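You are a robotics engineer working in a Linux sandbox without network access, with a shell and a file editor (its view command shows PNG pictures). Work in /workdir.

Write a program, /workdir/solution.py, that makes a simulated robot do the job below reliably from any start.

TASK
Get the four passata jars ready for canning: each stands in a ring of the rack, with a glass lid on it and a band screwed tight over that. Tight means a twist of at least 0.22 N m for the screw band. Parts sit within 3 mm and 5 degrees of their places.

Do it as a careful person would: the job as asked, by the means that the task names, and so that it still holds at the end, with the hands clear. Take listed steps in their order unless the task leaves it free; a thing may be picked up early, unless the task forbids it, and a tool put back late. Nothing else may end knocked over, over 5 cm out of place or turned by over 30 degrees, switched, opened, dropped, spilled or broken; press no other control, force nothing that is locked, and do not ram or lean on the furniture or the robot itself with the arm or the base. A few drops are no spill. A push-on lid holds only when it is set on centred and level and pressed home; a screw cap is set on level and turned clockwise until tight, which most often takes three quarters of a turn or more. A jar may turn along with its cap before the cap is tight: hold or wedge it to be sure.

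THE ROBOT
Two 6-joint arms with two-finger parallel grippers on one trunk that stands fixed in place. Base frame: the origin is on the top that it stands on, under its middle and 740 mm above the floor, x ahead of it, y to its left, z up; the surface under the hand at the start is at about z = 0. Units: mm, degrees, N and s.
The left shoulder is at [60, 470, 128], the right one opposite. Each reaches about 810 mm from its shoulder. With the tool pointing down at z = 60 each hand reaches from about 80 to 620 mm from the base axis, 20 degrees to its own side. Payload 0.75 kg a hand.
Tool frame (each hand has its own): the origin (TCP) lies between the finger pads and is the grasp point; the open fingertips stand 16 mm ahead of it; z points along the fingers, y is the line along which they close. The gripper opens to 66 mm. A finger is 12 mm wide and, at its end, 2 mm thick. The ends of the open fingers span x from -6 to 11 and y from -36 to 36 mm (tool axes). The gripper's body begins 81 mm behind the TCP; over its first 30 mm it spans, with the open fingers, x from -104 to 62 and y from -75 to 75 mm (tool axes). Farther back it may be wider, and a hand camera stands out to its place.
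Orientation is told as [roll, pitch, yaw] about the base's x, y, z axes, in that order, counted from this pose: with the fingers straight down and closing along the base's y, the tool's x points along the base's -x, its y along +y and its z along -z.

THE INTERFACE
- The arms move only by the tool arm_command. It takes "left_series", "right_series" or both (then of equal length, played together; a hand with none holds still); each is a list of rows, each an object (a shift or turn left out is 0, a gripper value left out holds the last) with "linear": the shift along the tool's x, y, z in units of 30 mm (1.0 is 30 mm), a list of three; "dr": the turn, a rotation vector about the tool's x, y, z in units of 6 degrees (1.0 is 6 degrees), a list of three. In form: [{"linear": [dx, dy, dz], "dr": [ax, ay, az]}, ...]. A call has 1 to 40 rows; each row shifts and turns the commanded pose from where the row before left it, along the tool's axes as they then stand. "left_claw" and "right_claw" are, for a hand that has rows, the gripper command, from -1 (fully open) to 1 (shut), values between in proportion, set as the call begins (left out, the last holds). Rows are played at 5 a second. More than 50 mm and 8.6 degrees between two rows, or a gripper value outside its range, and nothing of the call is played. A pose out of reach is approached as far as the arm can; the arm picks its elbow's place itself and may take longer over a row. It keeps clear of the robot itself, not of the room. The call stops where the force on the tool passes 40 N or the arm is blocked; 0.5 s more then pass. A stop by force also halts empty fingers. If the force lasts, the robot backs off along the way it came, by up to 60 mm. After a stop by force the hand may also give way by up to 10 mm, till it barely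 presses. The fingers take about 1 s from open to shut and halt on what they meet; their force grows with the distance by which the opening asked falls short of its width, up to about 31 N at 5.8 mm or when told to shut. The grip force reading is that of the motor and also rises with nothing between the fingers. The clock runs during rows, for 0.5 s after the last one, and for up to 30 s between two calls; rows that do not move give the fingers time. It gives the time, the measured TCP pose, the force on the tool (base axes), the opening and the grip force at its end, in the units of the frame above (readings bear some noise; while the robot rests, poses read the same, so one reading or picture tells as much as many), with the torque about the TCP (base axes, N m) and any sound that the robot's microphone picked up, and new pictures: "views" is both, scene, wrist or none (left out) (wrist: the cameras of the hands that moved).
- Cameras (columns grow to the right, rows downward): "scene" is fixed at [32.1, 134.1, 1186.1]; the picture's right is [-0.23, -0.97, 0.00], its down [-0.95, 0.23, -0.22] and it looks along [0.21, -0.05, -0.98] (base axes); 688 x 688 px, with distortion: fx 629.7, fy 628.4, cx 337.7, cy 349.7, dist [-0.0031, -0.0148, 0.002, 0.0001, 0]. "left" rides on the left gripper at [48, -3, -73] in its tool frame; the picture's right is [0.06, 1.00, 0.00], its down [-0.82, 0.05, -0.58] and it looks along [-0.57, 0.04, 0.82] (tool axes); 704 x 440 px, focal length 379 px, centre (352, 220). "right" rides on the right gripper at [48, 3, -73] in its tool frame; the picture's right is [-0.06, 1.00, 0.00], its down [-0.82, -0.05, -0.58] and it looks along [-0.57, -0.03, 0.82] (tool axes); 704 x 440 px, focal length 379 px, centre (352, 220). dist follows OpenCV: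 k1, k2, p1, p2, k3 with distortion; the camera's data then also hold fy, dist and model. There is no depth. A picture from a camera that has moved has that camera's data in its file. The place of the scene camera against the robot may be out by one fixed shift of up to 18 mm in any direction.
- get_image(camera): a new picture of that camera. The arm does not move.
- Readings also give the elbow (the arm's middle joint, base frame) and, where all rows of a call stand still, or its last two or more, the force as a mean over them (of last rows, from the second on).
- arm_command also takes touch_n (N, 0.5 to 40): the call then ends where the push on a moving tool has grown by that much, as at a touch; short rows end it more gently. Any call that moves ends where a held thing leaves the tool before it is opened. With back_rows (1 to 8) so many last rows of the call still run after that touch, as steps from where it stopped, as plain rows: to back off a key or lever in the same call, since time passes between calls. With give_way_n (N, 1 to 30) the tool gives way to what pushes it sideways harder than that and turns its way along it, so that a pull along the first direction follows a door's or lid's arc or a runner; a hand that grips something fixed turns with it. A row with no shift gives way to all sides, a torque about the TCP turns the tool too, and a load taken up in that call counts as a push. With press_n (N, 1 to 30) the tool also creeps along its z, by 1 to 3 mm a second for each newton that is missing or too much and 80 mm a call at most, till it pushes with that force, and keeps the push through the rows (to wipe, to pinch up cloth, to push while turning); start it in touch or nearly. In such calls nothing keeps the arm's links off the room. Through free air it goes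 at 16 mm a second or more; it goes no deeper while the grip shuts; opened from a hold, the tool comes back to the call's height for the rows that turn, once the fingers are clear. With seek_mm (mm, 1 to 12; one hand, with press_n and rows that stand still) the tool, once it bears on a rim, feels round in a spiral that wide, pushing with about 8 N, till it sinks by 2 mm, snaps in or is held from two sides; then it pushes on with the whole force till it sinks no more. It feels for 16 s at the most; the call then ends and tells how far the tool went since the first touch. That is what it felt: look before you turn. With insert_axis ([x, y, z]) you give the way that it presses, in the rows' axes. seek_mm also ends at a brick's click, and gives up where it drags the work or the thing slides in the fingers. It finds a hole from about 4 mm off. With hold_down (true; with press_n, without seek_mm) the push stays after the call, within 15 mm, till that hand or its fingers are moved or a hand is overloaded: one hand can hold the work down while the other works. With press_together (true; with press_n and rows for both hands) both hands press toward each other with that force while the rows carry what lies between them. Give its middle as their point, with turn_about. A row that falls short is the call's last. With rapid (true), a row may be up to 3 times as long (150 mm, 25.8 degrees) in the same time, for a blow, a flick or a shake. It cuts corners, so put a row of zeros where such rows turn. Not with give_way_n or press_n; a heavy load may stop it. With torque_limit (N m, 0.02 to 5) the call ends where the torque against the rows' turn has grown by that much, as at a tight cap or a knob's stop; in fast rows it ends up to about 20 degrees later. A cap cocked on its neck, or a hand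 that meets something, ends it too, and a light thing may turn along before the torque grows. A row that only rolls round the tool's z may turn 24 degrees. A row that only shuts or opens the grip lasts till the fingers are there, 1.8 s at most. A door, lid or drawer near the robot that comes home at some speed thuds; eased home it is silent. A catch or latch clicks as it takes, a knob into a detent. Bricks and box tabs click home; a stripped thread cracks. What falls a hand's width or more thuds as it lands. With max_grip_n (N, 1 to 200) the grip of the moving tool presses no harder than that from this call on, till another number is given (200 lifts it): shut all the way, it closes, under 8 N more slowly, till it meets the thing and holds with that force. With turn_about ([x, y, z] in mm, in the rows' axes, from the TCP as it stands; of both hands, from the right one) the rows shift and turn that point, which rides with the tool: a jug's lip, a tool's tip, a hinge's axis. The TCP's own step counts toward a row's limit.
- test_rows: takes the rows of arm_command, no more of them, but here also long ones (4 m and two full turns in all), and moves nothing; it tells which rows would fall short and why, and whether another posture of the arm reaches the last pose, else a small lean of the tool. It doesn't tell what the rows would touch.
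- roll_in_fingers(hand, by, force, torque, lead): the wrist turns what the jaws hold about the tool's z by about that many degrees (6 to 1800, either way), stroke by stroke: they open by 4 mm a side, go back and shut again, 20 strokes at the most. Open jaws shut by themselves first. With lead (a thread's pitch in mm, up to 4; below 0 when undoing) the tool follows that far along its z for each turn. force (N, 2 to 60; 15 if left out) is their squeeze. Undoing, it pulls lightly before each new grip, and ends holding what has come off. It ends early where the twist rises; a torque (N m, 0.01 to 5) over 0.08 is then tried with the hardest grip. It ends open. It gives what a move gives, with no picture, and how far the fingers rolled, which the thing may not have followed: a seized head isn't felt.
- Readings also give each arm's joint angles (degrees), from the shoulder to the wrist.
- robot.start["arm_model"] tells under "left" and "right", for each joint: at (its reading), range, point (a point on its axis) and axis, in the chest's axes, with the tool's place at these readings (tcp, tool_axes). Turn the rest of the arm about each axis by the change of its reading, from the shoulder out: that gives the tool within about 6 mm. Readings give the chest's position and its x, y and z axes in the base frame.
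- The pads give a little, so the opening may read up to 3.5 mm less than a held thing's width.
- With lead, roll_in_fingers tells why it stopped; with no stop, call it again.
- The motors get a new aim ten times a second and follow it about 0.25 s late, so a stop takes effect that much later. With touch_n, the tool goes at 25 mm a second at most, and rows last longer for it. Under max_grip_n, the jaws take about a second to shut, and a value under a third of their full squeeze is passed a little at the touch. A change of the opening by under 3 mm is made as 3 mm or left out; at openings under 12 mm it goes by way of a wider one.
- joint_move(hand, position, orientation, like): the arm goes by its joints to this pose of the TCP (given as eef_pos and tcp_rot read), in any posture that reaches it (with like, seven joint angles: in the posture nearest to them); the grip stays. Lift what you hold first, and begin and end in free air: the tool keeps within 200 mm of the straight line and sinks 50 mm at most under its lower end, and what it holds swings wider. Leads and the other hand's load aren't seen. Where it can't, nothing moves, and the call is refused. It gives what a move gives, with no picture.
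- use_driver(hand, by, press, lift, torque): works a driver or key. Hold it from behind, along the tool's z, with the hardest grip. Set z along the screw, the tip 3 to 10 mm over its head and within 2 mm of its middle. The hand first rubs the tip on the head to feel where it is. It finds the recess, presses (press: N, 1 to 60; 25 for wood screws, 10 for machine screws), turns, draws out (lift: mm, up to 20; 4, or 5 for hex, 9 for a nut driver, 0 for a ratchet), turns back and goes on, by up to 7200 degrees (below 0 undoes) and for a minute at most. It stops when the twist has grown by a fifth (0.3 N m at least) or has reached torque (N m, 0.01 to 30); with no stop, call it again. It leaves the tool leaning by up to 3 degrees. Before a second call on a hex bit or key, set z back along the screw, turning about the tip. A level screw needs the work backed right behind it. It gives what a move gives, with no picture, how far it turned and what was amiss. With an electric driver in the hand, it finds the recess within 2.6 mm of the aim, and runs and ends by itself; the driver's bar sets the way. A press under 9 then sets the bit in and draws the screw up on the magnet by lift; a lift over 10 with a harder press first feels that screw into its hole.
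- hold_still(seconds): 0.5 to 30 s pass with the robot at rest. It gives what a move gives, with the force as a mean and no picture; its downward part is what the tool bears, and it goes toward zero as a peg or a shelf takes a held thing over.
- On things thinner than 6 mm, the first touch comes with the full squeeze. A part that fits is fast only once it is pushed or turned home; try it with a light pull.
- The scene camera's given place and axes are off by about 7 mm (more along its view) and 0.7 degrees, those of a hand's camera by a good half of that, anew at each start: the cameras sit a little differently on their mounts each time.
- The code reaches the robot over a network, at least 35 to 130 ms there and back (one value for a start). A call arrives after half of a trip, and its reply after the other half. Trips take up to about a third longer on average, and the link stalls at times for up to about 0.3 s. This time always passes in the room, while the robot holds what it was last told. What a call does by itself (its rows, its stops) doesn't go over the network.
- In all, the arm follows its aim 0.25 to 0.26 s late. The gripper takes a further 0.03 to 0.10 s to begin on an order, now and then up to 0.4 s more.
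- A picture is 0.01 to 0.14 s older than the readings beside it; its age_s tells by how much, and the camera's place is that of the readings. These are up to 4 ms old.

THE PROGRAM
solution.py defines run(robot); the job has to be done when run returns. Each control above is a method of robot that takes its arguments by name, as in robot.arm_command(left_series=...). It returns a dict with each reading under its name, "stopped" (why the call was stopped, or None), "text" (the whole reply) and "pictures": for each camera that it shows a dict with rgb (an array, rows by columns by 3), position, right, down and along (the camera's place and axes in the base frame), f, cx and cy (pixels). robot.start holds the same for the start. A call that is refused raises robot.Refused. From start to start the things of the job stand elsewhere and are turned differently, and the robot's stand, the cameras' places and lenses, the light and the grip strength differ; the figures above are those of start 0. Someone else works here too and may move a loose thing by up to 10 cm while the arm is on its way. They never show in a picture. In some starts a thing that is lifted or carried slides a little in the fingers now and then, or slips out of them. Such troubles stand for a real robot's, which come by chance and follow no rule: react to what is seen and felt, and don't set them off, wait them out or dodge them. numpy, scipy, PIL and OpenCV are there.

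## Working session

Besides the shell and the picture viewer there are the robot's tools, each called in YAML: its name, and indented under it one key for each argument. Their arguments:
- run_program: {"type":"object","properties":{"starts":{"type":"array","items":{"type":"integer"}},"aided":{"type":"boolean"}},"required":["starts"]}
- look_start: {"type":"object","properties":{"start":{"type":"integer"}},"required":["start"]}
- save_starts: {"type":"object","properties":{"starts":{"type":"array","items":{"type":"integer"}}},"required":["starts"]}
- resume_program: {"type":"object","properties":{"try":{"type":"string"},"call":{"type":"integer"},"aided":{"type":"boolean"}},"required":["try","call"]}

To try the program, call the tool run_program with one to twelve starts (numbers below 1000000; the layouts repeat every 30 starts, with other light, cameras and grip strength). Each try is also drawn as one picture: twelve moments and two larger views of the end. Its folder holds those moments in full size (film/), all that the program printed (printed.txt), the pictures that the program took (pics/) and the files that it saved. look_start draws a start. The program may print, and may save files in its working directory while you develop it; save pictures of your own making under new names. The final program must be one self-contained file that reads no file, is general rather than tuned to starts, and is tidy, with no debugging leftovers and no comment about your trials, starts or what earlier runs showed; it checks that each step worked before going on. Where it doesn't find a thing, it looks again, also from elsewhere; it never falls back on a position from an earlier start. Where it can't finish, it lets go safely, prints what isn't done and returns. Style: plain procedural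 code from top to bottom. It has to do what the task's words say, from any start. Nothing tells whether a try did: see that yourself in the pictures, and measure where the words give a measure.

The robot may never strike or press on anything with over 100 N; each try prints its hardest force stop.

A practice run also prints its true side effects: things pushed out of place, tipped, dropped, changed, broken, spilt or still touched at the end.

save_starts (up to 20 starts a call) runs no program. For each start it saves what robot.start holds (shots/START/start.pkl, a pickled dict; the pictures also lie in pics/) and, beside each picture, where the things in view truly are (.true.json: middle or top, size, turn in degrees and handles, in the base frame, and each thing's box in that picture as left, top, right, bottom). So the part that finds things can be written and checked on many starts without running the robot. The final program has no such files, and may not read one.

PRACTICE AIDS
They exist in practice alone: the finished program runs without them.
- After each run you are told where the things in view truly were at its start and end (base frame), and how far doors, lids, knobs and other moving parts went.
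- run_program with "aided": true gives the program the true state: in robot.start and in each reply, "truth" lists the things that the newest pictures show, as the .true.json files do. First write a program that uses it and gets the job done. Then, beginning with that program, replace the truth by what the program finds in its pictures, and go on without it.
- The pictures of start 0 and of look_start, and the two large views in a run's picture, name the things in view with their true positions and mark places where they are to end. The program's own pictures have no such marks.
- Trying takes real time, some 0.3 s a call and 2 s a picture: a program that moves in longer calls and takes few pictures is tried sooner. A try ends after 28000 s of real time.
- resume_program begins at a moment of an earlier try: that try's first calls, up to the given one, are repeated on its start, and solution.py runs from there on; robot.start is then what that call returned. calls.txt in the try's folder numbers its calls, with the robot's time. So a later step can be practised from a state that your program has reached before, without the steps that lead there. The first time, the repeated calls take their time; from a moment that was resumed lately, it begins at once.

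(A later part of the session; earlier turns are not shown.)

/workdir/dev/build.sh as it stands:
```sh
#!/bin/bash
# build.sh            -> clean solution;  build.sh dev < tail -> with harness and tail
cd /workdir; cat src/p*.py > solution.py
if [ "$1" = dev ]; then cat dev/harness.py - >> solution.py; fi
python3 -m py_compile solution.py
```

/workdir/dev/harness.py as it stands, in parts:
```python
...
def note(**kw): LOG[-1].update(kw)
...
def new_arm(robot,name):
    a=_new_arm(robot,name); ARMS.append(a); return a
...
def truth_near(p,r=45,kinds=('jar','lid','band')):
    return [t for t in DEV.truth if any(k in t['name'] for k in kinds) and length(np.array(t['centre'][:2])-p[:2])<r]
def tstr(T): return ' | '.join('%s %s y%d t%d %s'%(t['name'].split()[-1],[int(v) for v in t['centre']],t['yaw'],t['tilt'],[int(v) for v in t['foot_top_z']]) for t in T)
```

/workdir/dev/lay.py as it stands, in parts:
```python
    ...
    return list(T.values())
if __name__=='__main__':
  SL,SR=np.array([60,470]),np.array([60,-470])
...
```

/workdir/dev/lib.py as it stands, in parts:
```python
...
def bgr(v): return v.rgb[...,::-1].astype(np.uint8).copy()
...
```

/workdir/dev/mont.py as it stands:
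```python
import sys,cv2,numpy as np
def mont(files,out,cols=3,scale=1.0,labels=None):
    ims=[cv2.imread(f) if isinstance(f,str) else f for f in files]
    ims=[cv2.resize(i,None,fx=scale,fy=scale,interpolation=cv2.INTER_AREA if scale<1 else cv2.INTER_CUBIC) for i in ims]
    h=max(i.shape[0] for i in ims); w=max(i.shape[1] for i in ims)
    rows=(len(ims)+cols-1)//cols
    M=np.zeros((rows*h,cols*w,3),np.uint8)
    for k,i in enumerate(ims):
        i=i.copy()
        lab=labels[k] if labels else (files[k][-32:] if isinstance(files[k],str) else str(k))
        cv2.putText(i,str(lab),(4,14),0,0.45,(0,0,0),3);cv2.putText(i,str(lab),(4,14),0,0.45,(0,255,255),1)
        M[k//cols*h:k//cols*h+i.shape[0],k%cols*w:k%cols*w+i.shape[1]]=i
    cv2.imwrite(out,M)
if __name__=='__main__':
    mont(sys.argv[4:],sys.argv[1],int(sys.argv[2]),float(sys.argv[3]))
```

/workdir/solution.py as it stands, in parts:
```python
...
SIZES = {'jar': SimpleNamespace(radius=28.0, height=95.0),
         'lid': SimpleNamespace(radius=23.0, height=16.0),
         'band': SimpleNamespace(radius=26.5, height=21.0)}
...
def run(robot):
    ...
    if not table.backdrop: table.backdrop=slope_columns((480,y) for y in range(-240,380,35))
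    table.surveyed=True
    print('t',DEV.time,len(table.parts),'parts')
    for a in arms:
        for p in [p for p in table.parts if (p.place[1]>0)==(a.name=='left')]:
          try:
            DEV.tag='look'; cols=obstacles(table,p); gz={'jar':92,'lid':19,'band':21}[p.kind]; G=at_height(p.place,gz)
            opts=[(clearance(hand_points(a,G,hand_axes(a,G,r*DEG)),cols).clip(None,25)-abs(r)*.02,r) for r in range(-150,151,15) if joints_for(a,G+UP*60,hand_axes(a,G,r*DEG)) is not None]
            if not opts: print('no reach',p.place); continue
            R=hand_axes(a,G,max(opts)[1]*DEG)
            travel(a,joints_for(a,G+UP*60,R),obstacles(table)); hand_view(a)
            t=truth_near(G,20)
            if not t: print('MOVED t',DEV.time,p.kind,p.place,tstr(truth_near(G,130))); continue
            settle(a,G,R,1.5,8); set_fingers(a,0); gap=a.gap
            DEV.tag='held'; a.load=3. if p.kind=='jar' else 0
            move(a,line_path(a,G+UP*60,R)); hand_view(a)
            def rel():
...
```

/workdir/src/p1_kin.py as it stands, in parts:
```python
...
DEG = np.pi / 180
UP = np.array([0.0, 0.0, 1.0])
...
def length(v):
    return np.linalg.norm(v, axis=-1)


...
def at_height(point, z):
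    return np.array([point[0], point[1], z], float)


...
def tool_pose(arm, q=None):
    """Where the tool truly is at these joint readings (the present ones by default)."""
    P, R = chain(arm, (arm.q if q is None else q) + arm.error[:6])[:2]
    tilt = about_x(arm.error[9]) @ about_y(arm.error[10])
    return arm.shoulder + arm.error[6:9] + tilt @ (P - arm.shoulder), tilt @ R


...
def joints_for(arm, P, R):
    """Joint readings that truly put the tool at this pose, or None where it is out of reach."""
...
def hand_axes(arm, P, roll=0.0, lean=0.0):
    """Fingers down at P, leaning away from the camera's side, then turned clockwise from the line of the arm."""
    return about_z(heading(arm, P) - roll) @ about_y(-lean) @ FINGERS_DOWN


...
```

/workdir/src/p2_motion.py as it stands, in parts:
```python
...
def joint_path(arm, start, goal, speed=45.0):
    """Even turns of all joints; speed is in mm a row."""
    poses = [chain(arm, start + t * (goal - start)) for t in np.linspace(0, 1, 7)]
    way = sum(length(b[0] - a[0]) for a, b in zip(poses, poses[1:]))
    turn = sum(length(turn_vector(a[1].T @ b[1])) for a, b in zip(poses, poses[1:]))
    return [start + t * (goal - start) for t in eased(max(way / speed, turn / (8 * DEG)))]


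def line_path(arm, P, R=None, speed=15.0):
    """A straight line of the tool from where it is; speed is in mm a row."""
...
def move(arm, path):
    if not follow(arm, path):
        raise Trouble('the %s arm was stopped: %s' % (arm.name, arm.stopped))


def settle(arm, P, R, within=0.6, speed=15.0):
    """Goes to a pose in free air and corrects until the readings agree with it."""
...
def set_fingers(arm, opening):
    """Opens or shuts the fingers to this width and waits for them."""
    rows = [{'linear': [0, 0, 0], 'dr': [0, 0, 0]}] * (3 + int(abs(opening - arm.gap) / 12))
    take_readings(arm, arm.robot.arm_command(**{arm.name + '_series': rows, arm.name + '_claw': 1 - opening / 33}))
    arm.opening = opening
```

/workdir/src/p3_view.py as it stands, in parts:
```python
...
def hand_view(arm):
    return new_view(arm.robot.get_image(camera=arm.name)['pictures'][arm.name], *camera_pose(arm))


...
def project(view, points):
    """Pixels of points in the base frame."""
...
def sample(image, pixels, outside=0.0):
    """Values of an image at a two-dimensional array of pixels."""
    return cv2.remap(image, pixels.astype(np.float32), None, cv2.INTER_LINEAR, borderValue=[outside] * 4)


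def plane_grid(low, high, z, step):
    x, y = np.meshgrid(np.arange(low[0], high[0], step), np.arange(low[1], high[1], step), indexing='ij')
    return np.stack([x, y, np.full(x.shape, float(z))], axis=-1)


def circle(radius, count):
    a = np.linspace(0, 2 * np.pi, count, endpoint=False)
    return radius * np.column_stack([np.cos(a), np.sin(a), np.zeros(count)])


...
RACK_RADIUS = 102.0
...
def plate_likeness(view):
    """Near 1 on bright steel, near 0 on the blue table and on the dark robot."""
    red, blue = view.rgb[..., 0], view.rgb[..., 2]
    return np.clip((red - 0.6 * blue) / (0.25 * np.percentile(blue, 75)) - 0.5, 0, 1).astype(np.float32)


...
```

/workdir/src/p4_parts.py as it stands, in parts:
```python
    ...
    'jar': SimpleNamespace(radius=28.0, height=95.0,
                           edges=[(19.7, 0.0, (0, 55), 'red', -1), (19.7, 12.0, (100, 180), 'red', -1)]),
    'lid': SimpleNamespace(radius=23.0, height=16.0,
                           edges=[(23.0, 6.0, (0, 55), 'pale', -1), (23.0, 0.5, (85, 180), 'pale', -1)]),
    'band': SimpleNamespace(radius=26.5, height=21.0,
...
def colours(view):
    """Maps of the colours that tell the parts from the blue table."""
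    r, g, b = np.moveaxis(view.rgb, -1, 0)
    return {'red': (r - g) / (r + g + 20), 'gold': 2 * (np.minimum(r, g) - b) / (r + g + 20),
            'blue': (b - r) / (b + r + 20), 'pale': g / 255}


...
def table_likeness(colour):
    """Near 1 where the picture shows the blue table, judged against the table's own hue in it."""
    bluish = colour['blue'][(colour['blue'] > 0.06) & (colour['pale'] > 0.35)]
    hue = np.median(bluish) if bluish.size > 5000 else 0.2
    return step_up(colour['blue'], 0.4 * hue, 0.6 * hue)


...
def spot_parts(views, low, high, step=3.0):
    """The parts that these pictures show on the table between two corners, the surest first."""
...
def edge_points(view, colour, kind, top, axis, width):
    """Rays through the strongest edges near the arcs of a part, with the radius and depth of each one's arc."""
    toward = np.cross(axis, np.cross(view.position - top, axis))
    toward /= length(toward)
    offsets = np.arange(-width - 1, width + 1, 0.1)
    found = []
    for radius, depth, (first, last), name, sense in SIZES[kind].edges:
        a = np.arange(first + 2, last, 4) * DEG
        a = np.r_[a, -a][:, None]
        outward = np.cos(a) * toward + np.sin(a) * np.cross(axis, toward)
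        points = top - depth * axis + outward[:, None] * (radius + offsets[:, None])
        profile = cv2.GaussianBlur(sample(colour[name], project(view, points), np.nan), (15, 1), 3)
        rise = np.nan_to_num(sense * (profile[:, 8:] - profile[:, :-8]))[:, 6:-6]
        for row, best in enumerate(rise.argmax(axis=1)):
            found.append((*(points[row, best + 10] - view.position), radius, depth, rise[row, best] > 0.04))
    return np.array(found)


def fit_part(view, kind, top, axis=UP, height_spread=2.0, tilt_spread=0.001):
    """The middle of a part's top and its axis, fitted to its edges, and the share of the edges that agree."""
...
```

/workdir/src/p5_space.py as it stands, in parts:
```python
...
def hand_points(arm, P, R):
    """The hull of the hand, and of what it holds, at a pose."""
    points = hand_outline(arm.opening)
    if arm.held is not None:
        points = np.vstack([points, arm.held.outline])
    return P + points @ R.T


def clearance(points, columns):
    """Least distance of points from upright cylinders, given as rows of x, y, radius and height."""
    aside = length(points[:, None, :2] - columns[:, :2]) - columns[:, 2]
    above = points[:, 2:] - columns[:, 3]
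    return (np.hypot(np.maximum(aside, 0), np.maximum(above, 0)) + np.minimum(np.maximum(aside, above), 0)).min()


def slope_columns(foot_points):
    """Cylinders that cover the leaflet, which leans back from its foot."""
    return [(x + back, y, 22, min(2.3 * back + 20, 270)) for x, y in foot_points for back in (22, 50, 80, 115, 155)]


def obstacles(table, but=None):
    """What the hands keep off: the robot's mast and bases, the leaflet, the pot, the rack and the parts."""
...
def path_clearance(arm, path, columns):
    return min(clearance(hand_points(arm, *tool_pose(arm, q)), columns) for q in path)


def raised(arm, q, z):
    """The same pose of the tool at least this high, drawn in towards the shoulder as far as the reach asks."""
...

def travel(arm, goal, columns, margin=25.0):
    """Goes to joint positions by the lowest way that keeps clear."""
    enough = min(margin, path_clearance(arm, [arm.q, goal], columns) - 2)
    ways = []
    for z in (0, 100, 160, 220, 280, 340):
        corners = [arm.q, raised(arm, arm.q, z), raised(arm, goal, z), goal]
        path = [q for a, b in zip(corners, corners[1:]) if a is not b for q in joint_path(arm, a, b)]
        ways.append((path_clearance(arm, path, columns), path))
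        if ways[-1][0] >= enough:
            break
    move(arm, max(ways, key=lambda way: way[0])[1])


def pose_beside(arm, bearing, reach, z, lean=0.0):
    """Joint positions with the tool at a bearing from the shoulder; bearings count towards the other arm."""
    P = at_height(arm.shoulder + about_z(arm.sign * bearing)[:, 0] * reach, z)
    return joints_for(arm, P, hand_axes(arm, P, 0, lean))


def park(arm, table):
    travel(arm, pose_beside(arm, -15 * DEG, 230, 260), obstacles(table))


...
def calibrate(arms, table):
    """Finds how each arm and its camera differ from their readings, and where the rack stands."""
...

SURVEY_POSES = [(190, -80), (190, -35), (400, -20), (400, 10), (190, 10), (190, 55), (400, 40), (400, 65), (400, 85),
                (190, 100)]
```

View /workdir/view/a.png

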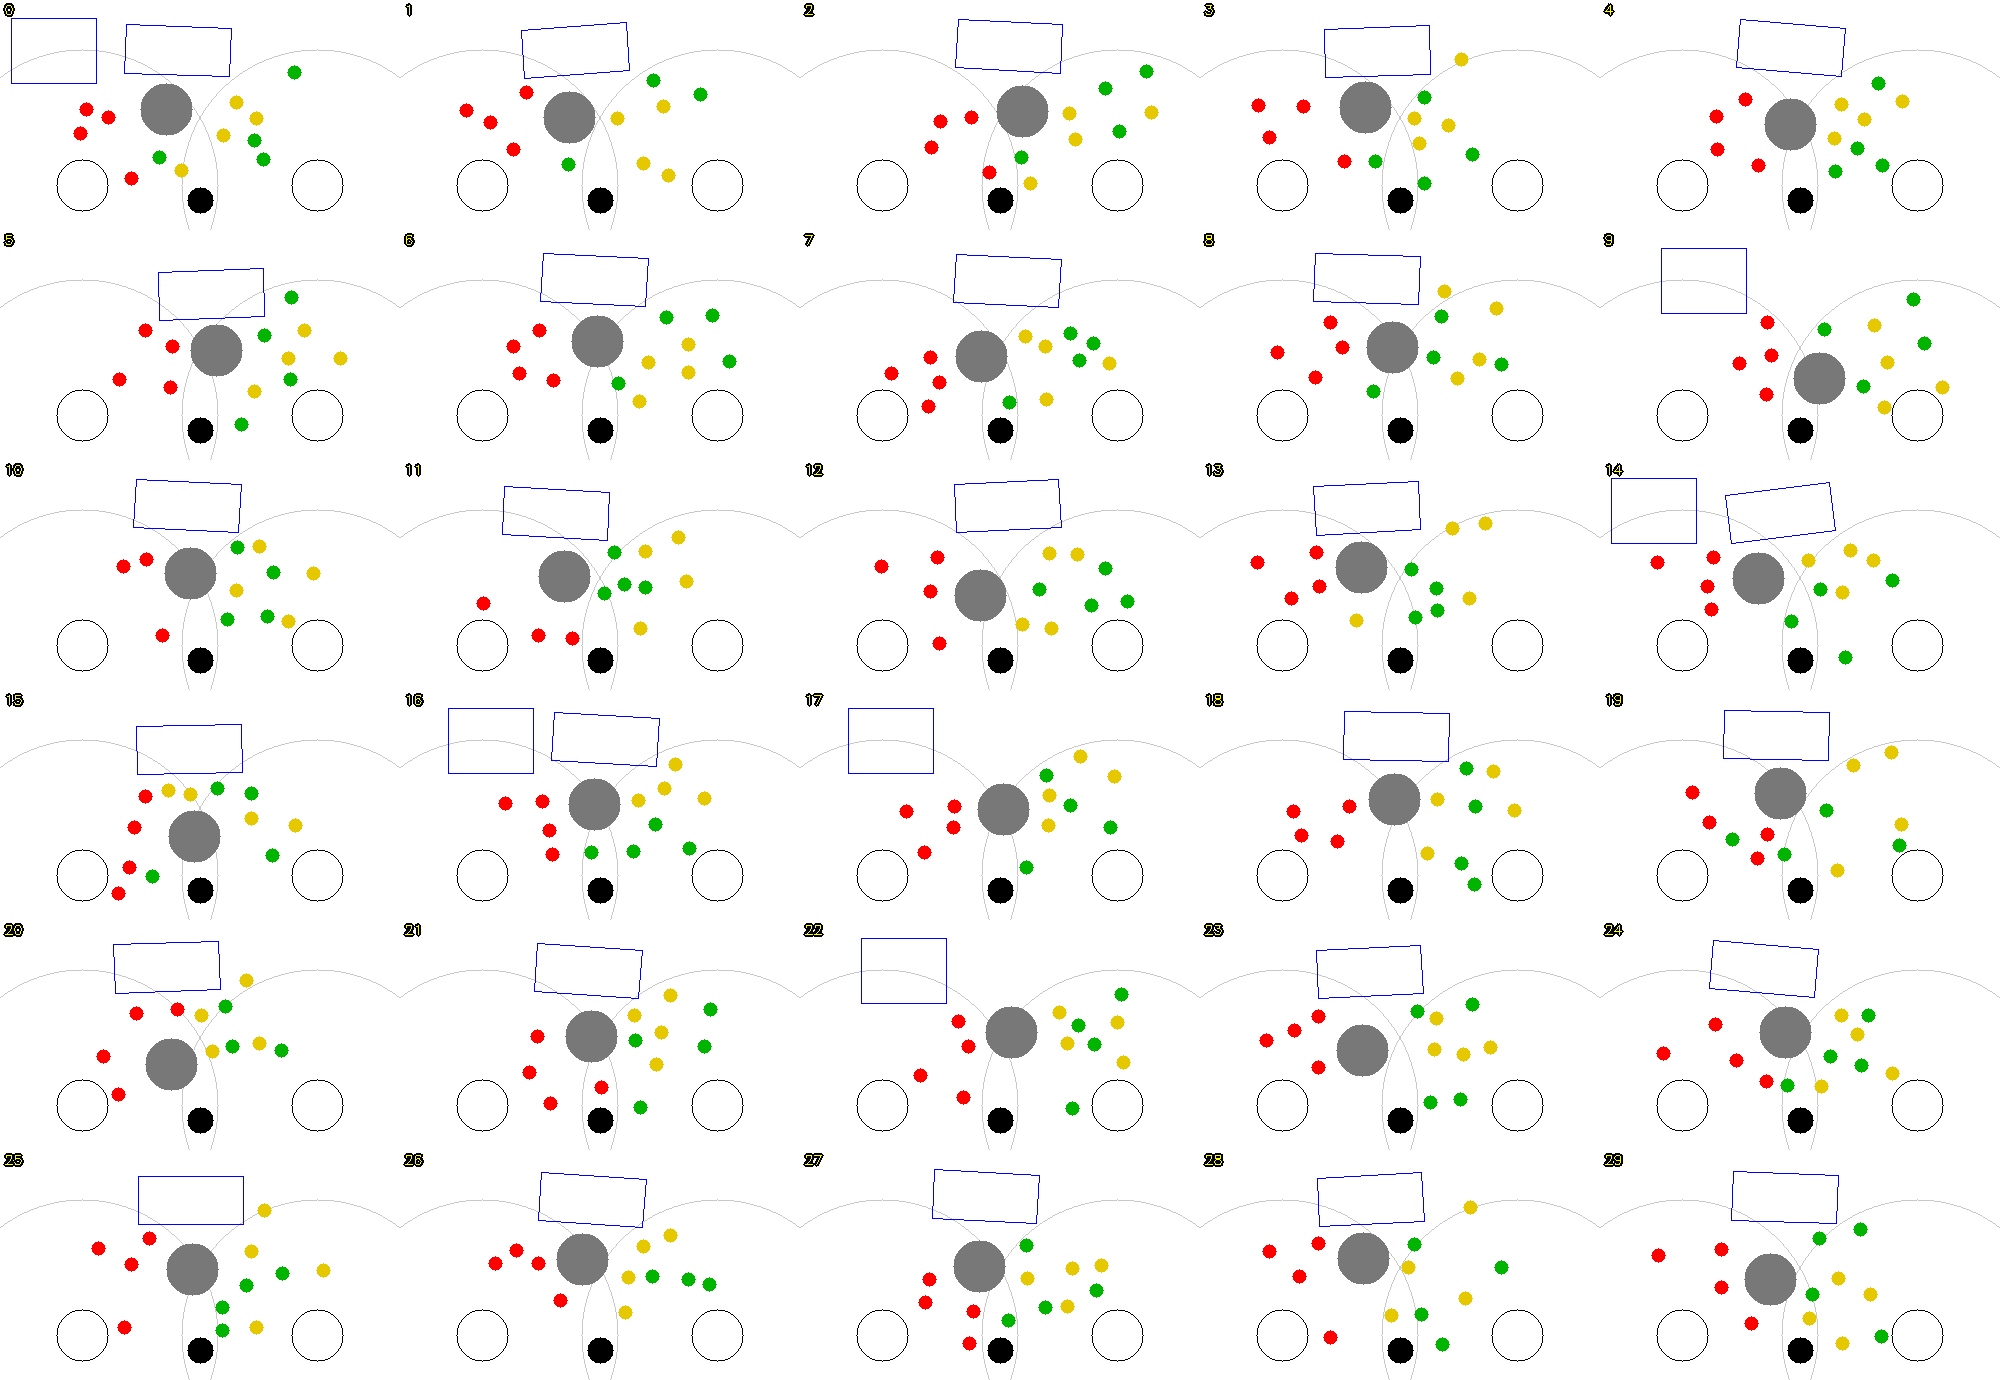

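```bash
cd /workdir; python3 - <<'E'
s=open('src/p5_space.py').read()
s=s[:s.index('SURVEY_POSES =')].rstrip()+'\n'
s=s.replace('''def pose_beside(arm, bearing, reach, z, lean=0.0):''','''def pose_beside(arm, bearing, reach, z, roll=0.0, lean=0.0):''').replace('hand_axes(arm, P, 0, lean))','hand_axes(arm, P, arm.sign * roll, lean))')
old=s[s.index('def travel('):s.index('def pose_beside')]
new='''def levelled(R, axis):
    """The nearest turn of the tool in which an axis that rides with it is upright."""
    return Rotation.align_vectors([UP], [R @ axis])[0].as_matrix() @ R


def kept_level(arm, q):
    """Joint positions near q in which what the hand holds stays upright."""
    P, R = tool_pose(arm, q)
    level = None if arm.held is None else joints_for(arm, P, levelled(R, arm.held.axis))
    return q if level is None or abs(level - q).max() > 1 else level


def travel(arm, goal, columns, margin=22.0):
    """Goes to joint positions by the lowest way that keeps clear."""
    enough = min(margin, path_clearance(arm, [arm.q, goal], columns) - 2)
    ways = []
    for z in (0, 70, 100, 130, 160, 190, 220, 250, 290, 340):
        corners = [arm.q, raised(arm, arm.q, z), raised(arm, goal, z), goal]
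        legs = [joint_path(arm, a, b, 45 if arm.held is None else 30) for a, b in zip(corners, corners[1:]) if a is not b]
        path = [kept_level(arm, q) for leg in legs for q in leg][:-1] + [goal]
        ways.append((path_clearance(arm, path, columns), path))
        if ways[-1][0] >= enough:
            break
    move(arm, max(ways, key=lambda way: way[0])[1])


'''
s=s.replace(old,new)
open('src/p5_space.py','w').write(s)
E
cat > src/p6_survey.py <<'E'


# ---------------------------------------------------------------- the survey

TABLE_LOW, TABLE_HIGH = np.array([-120.0, -750]), np.array([700.0, 750])


def sweep(arm, table, shift):
    """Pictures of all the table that the arm reaches, from two arcs round its shoulder."""
    outer = [pose_beside(arm, (b + shift) * DEG, 400, 400, 150 * DEG, -25 * DEG) for b in range(96, -31, -21)]
    inner = [pose_beside(arm, (b + shift) * DEG, 200, 330) for b in range(-95, 102, 28)]
    views = []
    for q in inner + outer:
        if q is not None and path_clearance(arm, [q], obstacles(table)) > 20:
            travel(arm, q, obstacles(table))
            views.append(hand_view(arm))
    park(arm, table)
    return views


def covered_share(views, grid):
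    """For points on a level plane, how far the pictures agree that something bright lies there."""
    bright, bare = np.zeros((2, *grid.shape[:2]))
    for view in views:
        pixels, steep = project(view, grid), length((grid - view.position)[..., :2]) < 1.3 * view.position[2]
        bright += steep * sample(plate_likeness(view), pixels)
        bare += steep * sample(table_likeness(colours(view)), pixels)
    return bright / (bright + 3 * bare + 0.3)


def find_backdrop(views, table):
    """Cylinders that cover the leaflet behind the rack."""
    grid = plane_grid((380, -430), (660, 430), 0, 4)
    paper = (covered_share(views, grid) > 0.6) & (length(grid - table.rack) > RACK_RADIUS + 12)
    paper = cv2.morphologyEx(paper.astype(np.uint8), cv2.MORPH_OPEN, np.ones((13, 15), np.uint8))
    return slope_columns(grid[paper[:, j].argmax(), j, :2] for j in range(0, grid.shape[1], 5) if paper[:, j].any())


def survey(arms, table):
    """Finds the jars, lids and bands and what stands in the way."""
    views = []
    for shift in (0, 10, -7):
        for arm in arms:
            views += sweep(arm, table, shift)
        table.backdrop = find_backdrop(views, table)
        taken = np.array(table.backdrop + [(*table.rack[:2], RACK_RADIUS, 60)])
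        found = [part for part in spot_parts(views, TABLE_LOW, TABLE_HIGH) if clearance(part.place[None], taken) > 5]
        table.parts = [part for kind in SIZES for part in [p for p in found if p.kind == kind][:4]]
        if len(table.parts) == 12 and min(part.score for part in table.parts) > 0.6:
            break
    table.surveyed = True
E
cat > /tmp/tail.py <<'E'
GZ={'jar':92,'lid':19,'band':21}
@guarded
def run(robot):
    arms=[new_arm(robot,n) for n in('left','right')]
    table=SimpleNamespace(surveyed=False,parts=[],backdrop=[],rack=None,yaw=0.)
    for a in arms: park(a,table)
    DEV.tag='cal'; calibrate(arms,table)
    DEV.tag='survey'; survey(arms,table)
    print('t',DEV.time,*['%s%.1f'%(p.kind[0],p.score) for p in table.parts],len(table.backdrop))
    cnt={k:0 for k in SIZES}
    for a in arms:
        for i,p in enumerate(table.parts):
          if (p.place[1]>0)!=(a.name=='left'): continue
          try:
            cols=obstacles(table,p); G=at_height(p.place,GZ[p.kind])
            def shoot(tag):
                DEV.tag=tag; v=hand_view(a); note(part=i,kind=p.kind,place=p.place.copy()); return v
            opts=[(clearance(hand_points(a,G,hand_axes(a,G,r*DEG)),cols).clip(None,25)-abs(r)*.02,r) for r in range(-150,151,15) if joints_for(a,G+UP*70,hand_axes(a,G,r*DEG)) is not None]
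            if not opts: print('no reach',p.place); continue
            R=hand_axes(a,G,max(opts)[1]*DEG)
            travel(a,joints_for(a,G+UP*60+8*R[:,0],R),obstacles(table)); v=shoot('look')
            near=[s for s in spot_parts([v],p.place[:2]-45,p.place[:2]+45,1.5) if s.kind==p.kind]
            f=fit_part(v,p.kind,near[0].place if near else p.place)
            if f.share<.3:
                print('MOVED? t',DEV.time,p.kind,p.place,f.share,len(near),tstr(truth_near(G,130)))
                travel(a,raised(a,a.q,250),obstacles(table)); shoot('lost'); print('   ',tstr(truth_near(G,130))); continue
            d=f.top-p.place; p.place=at_height(f.top,p.place[2]); G=at_height(p.place,GZ[p.kind])
            cnt[p.kind]+=1; full=cnt[p.kind]<=2
            if full:
                for dx,dy,dz in((45,30,70),(45,-30,70),(5,0,28)):
                    P=G+UP*dz+dx*R[:,0]+dy*R[:,1]
                    if joints_for(a,P,R) is not None and clearance(hand_points(a,P,R),obstacles(table))>5: move(a,line_path(a,P,R)); shoot('look')
            settle(a,G+UP*25,R,1.,8); settle(a,G,R,1.5,8)
            if full: shoot('open')
            set_fingers(a,0); gap=a.gap
            a.load=3. if p.kind=='jar' else 0
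            move(a,line_path(a,G+UP*40,R)); shoot('held')
            def rel():
                t=truth_near(tool_pose(a)[0],150,[p.kind]); t.sort(key=lambda t:length(np.array(t['centre'])-tool_pose(a)[0]))
                P,Rr=tool_pose(a); return (np.round(Rr.T@(t[0]['centre']-P)).astype(int).tolist(),t[0]['tilt']) if t else None
            r1=rel(); q=a.q.copy()
            hi=raised(a,q,GZ[p.kind]+125); move(a,joint_path(a,q,hi,30)); far=hi+[a.sign*.3,0,0,0,0,0]
            if path_clearance(a,joint_path(a,hi,far),obstacles(table))<25: far=hi-[a.sign*.2,0,0,0,0,0]
            move(a,joint_path(a,hi,far,30)); move(a,joint_path(a,far,hi,30)); move(a,joint_path(a,hi,q,30)); shoot('held2'); r2=rel()
            odd=r1 is None or r2 is None or length(np.subtract(r1[0],r2[0]))>2.5 or r2[1]>2 or abs(gap-a.gap)>1
            if odd or length(d)>7: print('t',DEV.time,p.kind,G[:2],'d',d,'share %.2f'%f.share,'gap',gap,a.gap,r1,r2)
            a.load=0
            settle(a,G,R,2.5,8); set_fingers(a,66); move(a,line_path(a,G+UP*60,R))
          except Trouble as e:
            print('TROUBLE',p.kind,p.place,tool_pose(a)[0],a.gap,str(e)[:60]); a.load=0
            set_fingers(a,66); move(a,joint_path(a,a.q,raised(a,a.q,200))); shoot('drop'); print(tstr(truth_near(tool_pose(a)[0],200)))
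        park(a,table)
E
dev/build.sh dev < /tmp/tail.py && cat > /tmp/a.py <<'E'
import sys; sys.path.insert(0,'/workdir/dev')
from lib import *
V=views('015_start13',['look','held'])
for v in V:
    P,R=tool_pose(v.arm)
    T=[t for t in v.d['truth'] if t['name'].split()[-1] in SIZES]; t=min(T,key=lambda t:length(np.array(t['centre'][:2])-P[:2])); k=t['name'].split()[-1]
    if v.d['tag']=='look':
        near=[s for s in spot_parts([v],P[:2]-45,P[:2]+45,1.5) if s.kind==k]
        f=fit_part(v,k,near[0].place); print(k,near[0].place,'%.2f'%near[0].score,f.top,'%.2f'%f.share, R.T@(f.top-P))
V=views('015_start13',['survey','cal'])
L=V[-1].d
table=SimpleNamespace(rack=np.array([369.,155,0]))
print(np.array(find_backdrop(V,table))[::5,:2].T)
E
python3 /tmp/a.py
```

```text
jar [232.04 431.99  95.  ] 1.00 [229.31 437.11 107.33] 0.78 [17.68 -2.57 45.3 ]
jar [280.02 320.71  95.  ] 1.00 [277.29 326.41 107.45] 0.84 [12.34 -4.7  45.85]
jar [413.28 333.58  95.  ] 1.00 [412.35 340.22 107.15] 0.81 [15.8  -4.91 45.52]
jar [373.03 573.35  95.  ] 1.00 [373.33 570.01 106.73] 0.66 [18.79  3.92 44.42]
band [146.45 174.32  21.  ] 1.00 [147.42 175.53  22.71] 0.87 [ 5.34 -8.01 59.45]
lid [160.19 -59.29  16.  ] 0.87 [161.28 -58.18  10.02] 0.87 [-0.03 11.46 66.31]
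lid [ 190.56 -151.1    16.  ] 0.91 [ 191.45 -149.35   10.08] 0.95 [ 6.19  7.65 69.39]
lid [352.4  -42.98  16.  ] 0.90 [353.02 -42.34   9.87] 0.92 [ 3.12 10.22 72.83]
lid [ 275.47 -144.58   16.  ] 0.95 [ 276.35 -144.01    9.83] 1.00 [ 5.68  5.92 68.44]
band [ 535.64 -343.45   21.  ] 1.00 [ 537.53 -340.92   21.99] 1.00 [ 3.84  7.97 61.95]
band [ 236.9  -277.02   21.  ] 1.00 [ 239.54 -276.07   21.49] 0.91 [ 4.91  6.18 59.24]
band [ 516.65 -210.54   21.  ] 1.00 [ 519.19 -208.36   21.88] 0.94 [ 6.13  5.6  61.19]
[[538. 538. 538. 534. 534. 534. 530. 530. 530. 526. 526. 526. 522. 522. 522. 518. 518. 518. 518. 518. 518.]
 [-70. -50. -30. -10.  10.  30.  50.  70.  90. 110. 130. 150. 170. 190. 210. 230. 250. 270. 290. 310. 330.]]
```

```bash
cd /workdir; sed -i 's/(19.7, 0.0, (0, 55)/(21.5, 0.0, (0, 55)/; s/(19.7, 12.0, (100, 180)/(21.5, 12.0, (100, 180)/; s/(23.0, 6.0, (0, 55)/(22.0, 6.0, (0, 55)/; s/(23.0, 0.5, (85, 180)/(22.0, 0.5, (85, 180)/' src/p4_parts.py; dev/build.sh dev < /tmp/tail.py; python3 /tmp/a.py | head -8
```

```text
jar [232.04 431.99  95.  ] 1.00 [232.2  436.45  94.97] 0.78 [14.75 -2.73 57.67]
jar [280.02 320.71  95.  ] 1.00 [280.01 324.3   94.9 ] 0.82 [ 8.83 -5.05 58.37]
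jar [413.28 333.58  95.  ] 1.00 [414.65 338.16  94.8 ] 0.78 [12.69 -5.31 57.85]
jar [373.03 573.35  95.  ] 1.00 [375.83 571.24  94.61] 0.65 [16.    4.37 56.54]
band [146.45 174.32  21.  ] 1.00 [147.42 175.53  22.71] 0.87 [ 5.34 -8.01 59.45]
lid [160.19 -59.29  16.  ] 0.87 [161.04 -60.42  16.1 ] 0.88 [ 2.23 11.07 60.25]
lid [ 190.56 -151.1    16.  ] 0.91 [ 190.36 -151.09   16.27] 0.97 [ 8.2   7.42 63.2 ]
lid [352.4  -42.98  16.  ] 0.90 [352.05 -44.28  16.16] 0.95 [ 5.23  9.88 66.53]
```

run_program:
  starts: [6]
  aided: true

```text
start 6: the program ran to its end; ended at 683 s after 353 calls; force stops 1, the hardest at 41 N; side effects: none; picture: runs/016_start6/film.png
truly, at the start (base frame, mm): canning rack middle [355.0, 12.0, 31.0], turned -79.0 degrees; passata jar middle [197.0, 187.0, 48.0], turned 88.0 degrees; glass lid middle [452.0, -265.0, 8.0], turned 60.0 degrees; passata jar middle [333.0, 348.0, 48.0], turned -16.0 degrees; glass lid middle [185.0, -73.0, 8.0], turned 178.0 degrees; passata jar middle [399.0, 242.0, 48.0], turned 5.0 degrees; glass lid middle [458.0, -450.0, 8.0], turned -138.0 degrees; passata jar middle [227.0, 323.0, 48.0], turned 13.0 degrees; glass lid middle [276.0, -519.0, 8.0], turned 25.0 degrees; screw band middle [271.0, -193.0, 11.0], turned -104.0 degrees; screw band middle [229.0, -352.0, 11.0], turned 58.0 degrees; screw band middle [116.0, -157.0, 11.0], turned -84.0 degrees; screw band middle [342.0, -355.0, 11.0], turned 132.0 degrees; canner load leaflet middle [600.0, 22.0, 133.0], turned -93.0 degrees
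truly, at the end (base frame, mm): canning rack middle [355.0, 12.0, 31.0], turned -79.0 degrees; passata jar middle [197.0, 187.0, 48.0], turned 89.0 degrees; glass lid middle [453.0, -265.0, 8.0], turned 60.0 degrees; passata jar middle [334.0, 349.0, 48.0], turned -16.0 degrees; glass lid middle [184.0, -74.0, 8.0], turned 178.0 degrees; passata jar middle [400.0, 243.0, 48.0], turned 5.0 degrees; glass lid middle [458.0, -449.0, 8.0], turned -138.0 degrees; passata jar middle [226.0, 323.0, 48.0], turned 13.0 degrees; glass lid middle [277.0, -519.0, 8.0], turned 23.0 degrees; screw band middle [270.0, -193.0, 11.0], turned -103.0 degrees; screw band middle [229.0, -353.0, 11.0], turned 58.0 degrees; screw band middle [117.0, -156.0, 11.0], turned -83.0 degrees; screw band middle [342.0, -355.0, 11.0], turned 132.0 degrees; canner pot middle [595.0, 435.0, 80.0], turned -90.0 degrees
t 254.9 j4.3 j4.1 j3.6 j2.9 l9.8 l9.5 l8.6 l7.3 b7.2 b7.2 b6.1 b5.5 105
t 292.2 jar [401.3  245.63] d [  2.3   -0.37 -13.06] share 1.00 gap 46.7 46.7 ([1, -3, 45], 0) ([0, -3, 44], 0)
t 329.1 jar [197.58 186.77] d [  2.58  -5.23 -13.19] share 0.97 gap 46.2 46.2 ([1, 0, 43], 0) ([1, 0, 43], 0)
t 359.1 jar [334.39 351.44] d [  4.39  -2.56 -13.32] share 0.97 gap 46.4 46.4 ([0, -3, 44], 0) ([0, -3, 44], 0)
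t 534.3 lid [ 278.55 -514.96] d [-0.45 -1.96  0.12] share 0.89 gap 44.0 44.0 ([1, -4, 11], 0) ([1, -4, 16], 3)
  STOP t 539.6 call 268 ['play', 'follow', 'follow', 'move', 'settle', 'run'] stopped in row 3 (right hand): the force on the tool passed its limit at 41 N (the readings are from after the stop); the commanded pose is now the measured one
TROUBLE lid [ 278.55 -514.96   16.  ] [ 279.06 -515.16   22.3 ] 44.0 the right arm was stopped: stopped in row 3 (right hand): th
lid [458, -449, 8] y-138 t0 [0, 16] | lid [277, -519, 8] y23 t0 [0, 16] | band [229, -352, 11] y58 t0 [0, 21] | band [342, -355, 11] y132 t0 [0, 21]
```

```bash
cd /workdir; cat > /tmp/a.py <<'E'
import sys; sys.path.insert(0,'/workdir/dev')
from lib import *
V=[v for v in views('016_start6',['look','open','held','held2']) if v.d['part'] in (0,1)]
ims=[]
for v in V[:12]:
    P,R=tool_pose(v.arm); top=v.d['place'].copy()
    if 'held' in v.d['tag']: top=P+UP*3
    c=project(v,top); r=379*36/length(top-v.position); x,y,r=int(c[0]),int(c[1]),int(r)
    p=cv2.copyMakeBorder(bgr(v),160,160,160,160,cv2.BORDER_CONSTANT)[y-r+160:y+r+160,x-r+160:x+r+160]
    ims.append(cv2.resize(p,(380,380),interpolation=cv2.INTER_CUBIC))
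mont(ims,'/workdir/view/a.png',4)
E
python3 /tmp/a.py
```

```text
(no output)
```

View /workdir/view/a.png

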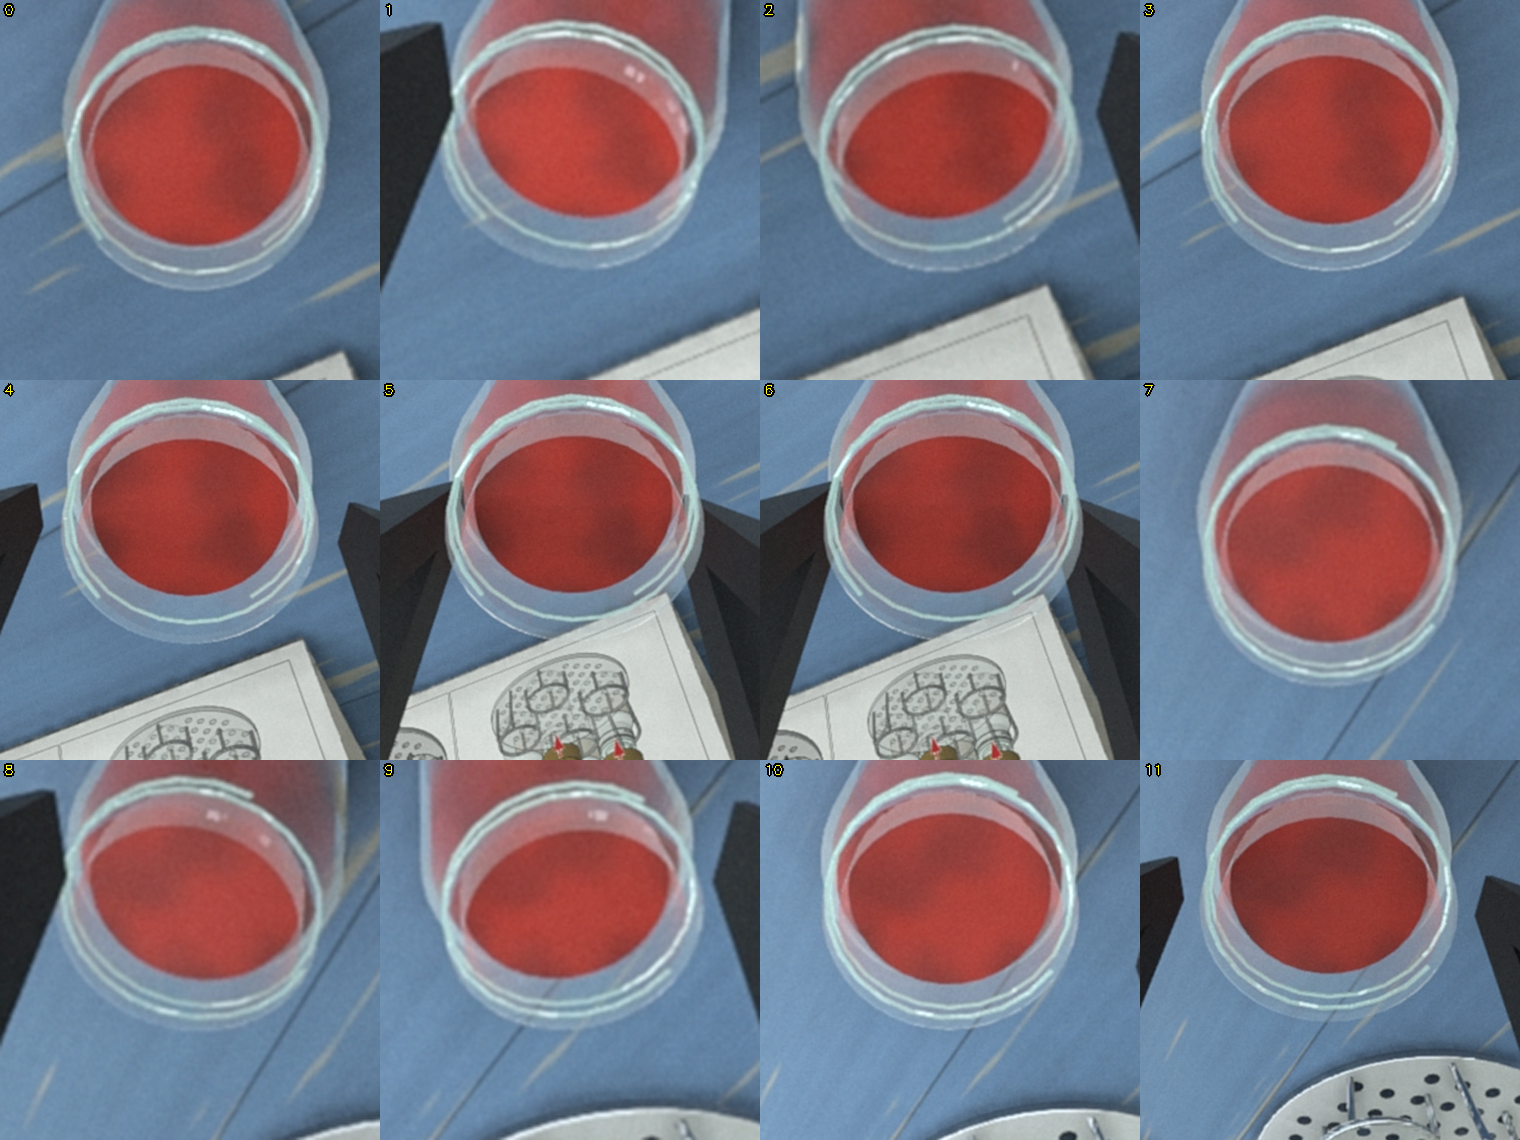

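```bash
cd /workdir; python3 - <<'E'
s=open('src/p4_parts.py').read()
s=s.replace('(21.5, 0.0, (0, 55)','(19.5, 0.0, (0, 55)').replace('(21.5, 12.0, (100, 180)','(19.5, 12.0, (100, 180)')
old=s[s.index("        for row, best in enumerate(rise.argmax"):s.index("    return np.array(found)")]
new='''        strong = (rise > 0.45 * rise.max(axis=1, keepdims=True)) & (rise >= cv2.dilate(rise, np.ones((1, 9))))
        for row, best in enumerate(strong.argmax(axis=1) if kind == 'jar' else rise.argmax(axis=1)):
            found.append((*(points[row, best + 10] - view.position), radius, depth, rise[row, best] > 0.04))
'''
s=s.replace(old,new)
open('src/p4_parts.py','w').write(s)
E
cat > dev/polar.py <<'E'
import sys; sys.path.insert(0,'/workdir/dev')
from lib import *
def prior(v):
    k=v.d['kind']; P,R=tool_pose(v.arm); top=v.d['place'].copy()
    if 'held' in v.d['tag']: return P+UP*({'jar':3,'lid':-3,'band':0}[k])
    return top
def draw(v,k,f,S=300):
    c=project(v,f.top); r=379*34/length(f.top-v.position); x,y,r=int(c[0]),int(c[1]),int(r)
    p=cv2.copyMakeBorder(bgr(v),260,260,260,260,cv2.BORDER_CONSTANT)[y-r+260:y+r+260,x-r+260:x+r+260]
    p=cv2.resize(p,(S,S),interpolation=cv2.INTER_CUBIC)
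    for e in edge_points(v,colours(v),k,f.top,f.axis,1.0):
        q=(project(v,v.position+e[:3])-[x-r,y-r]+.5)*S/(2*r)-.5; cv2.circle(p,(int(round(q[0])),int(round(q[1]))),1,(0,255,0) if e[5] else (255,0,255),-1)
    return p
if __name__=='__main__':
  for run in sys.argv[1:]:
    V=views(run,['look','open','held','held2']); last=None
    for v in V:
        k=v.d['kind']; top=prior(v); held='held' in v.d['tag']; P,R=tool_pose(v.arm)
        f=fit_part(v,k,top,UP,3,3*DEG if held else .001)
        if v.d['part']!=last: print('\n',k,end=' '); last=v.d['part']
        print(v.d['tag'][0],'%.1f %.1f %.1f'%tuple(R.T@(f.top-top)),'t%.1f'%((R.T@f.axis)[0]/DEG) if held else '','s%d'%(f.share*10),end=' | ')
E
python3 dev/polar.py 016_start6
```

```text
 jar l 3.7 0.5 -2.3  s10 | l 5.9 0.0 -0.8  s10 | l 5.5 -0.9 -0.4  s10 | l 5.7 -0.5 -1.1  s10 | o 5.5 -0.5 -0.5  s10 | h 6.1 0.2 -0.7 t-0.2 s10 | h 6.1 0.2 -0.7 t-0.2 s10 | 
 jar l 0.3 -0.3 -2.5  s10 | l 6.2 -0.1 -1.1  s9 | l 5.8 -0.7 -0.5  s10 | l 6.1 -0.6 -1.5  s10 | o 5.8 -0.6 -0.5  s10 | h 6.4 0.2 -1.8 t-0.2 s10 | h 6.4 0.2 -1.8 t-0.1 s10 | 
 jar l 1.2 -1.0 -2.3  s9 | h 5.6 0.1 -1.2 t-0.3 s10 | h 5.6 0.1 -1.2 t-0.4 s10 | 
 jar l 1.9 -0.7 -2.2  s10 | h -1.4 -0.4 -2.6 t-0.2 s10 | h -1.5 -0.3 -2.5 t-0.1 s10 | 
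 lid l -0.2 0.5 0.1  s8 | l 1.0 0.7 -0.3  s9 | l 1.0 -0.5 -0.4  s9 | l 0.1 -0.0 0.4  s9 | o -0.2 0.2 0.9  s9 | h -0.0 0.1 1.0 t-1.9 s8 | h -0.1 0.1 1.0 t-1.9 s8 | 
 lid l -0.9 -0.8 -0.0  s9 | l 1.2 0.5 -0.5  s9 | l 0.9 -0.7 -0.9  s9 | l -0.1 0.0 0.3  s9 | o -0.2 -0.1 0.6  s9 | h 0.2 0.0 0.5 t-3.0 s8 | h 0.4 0.1 0.5 t-2.4 s8 | 
 lid l 2.0 0.2 -0.2  s9 | h 0.7 0.0 2.0 t-1.8 s8 | h 0.7 0.0 1.9 t-1.9 s8 | 
 lid l 0.1 -2.0 -0.2  s8 | h -1.1 0.3 0.3 t-2.0 s8 | h -1.9 0.0 5.7 t-5.9 s8 | 
 band l -0.3 -2.1 -0.4  s9 | l -0.9 -0.1 0.3  s9 | l -0.5 0.2 -0.1  s8 | l -0.0 -0.1 -0.3  s10 | o 0.3 0.0 -0.4  s10 | h 1.5 0.1 -1.7 t-0.3 s10 | h 1.4 0.1 -1.7 t-0.2 s10 | 
 band l -1.6 -0.8 -0.5  s10 | l -0.7 -0.3 0.3  s9 | l -0.7 -0.0 0.0  s10 | l 0.2 0.1 -0.9  s10 | o 0.4 0.1 -0.5  s10 | h 1.2 0.1 -0.6 t-0.4 s10 | h 1.2 0.1 -0.7 t-0.5 s10 | 
 band l 1.0 -0.4 -0.7  s8 | h 0.6 0.0 -0.8 t-0.4 s10 | h 0.6 0.0 -0.9 t-0.4 s10 | 
 band l 0.5 -1.2 -0.4  s10 | h 1.5 0.0 -1.3 t-0.6 s10 | h 1.6 0.0 -1.3 t-0.6 s10 | 
```

```bash
cd /workdir; python3 - <<'E'
s=open('/tmp/tail.py').read()
s=s.replace("shoot('held2'); r2=rel()","v=shoot('held2'); r2=rel(); P=tool_pose(a)[0]; h=fit_part(v,p.kind,P+UP*(p.place[2]-G[2]),UP,5,4*DEG)\n            if a.gap>30 and h.share>.4: G=G+UP*max(0,p.place[2]-G[2]-(h.top-P)[2])")
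open('/tmp/tail.py','w').write(s)
E
dev/build.sh dev < /tmp/tail.py
```

```text
(no output)
```

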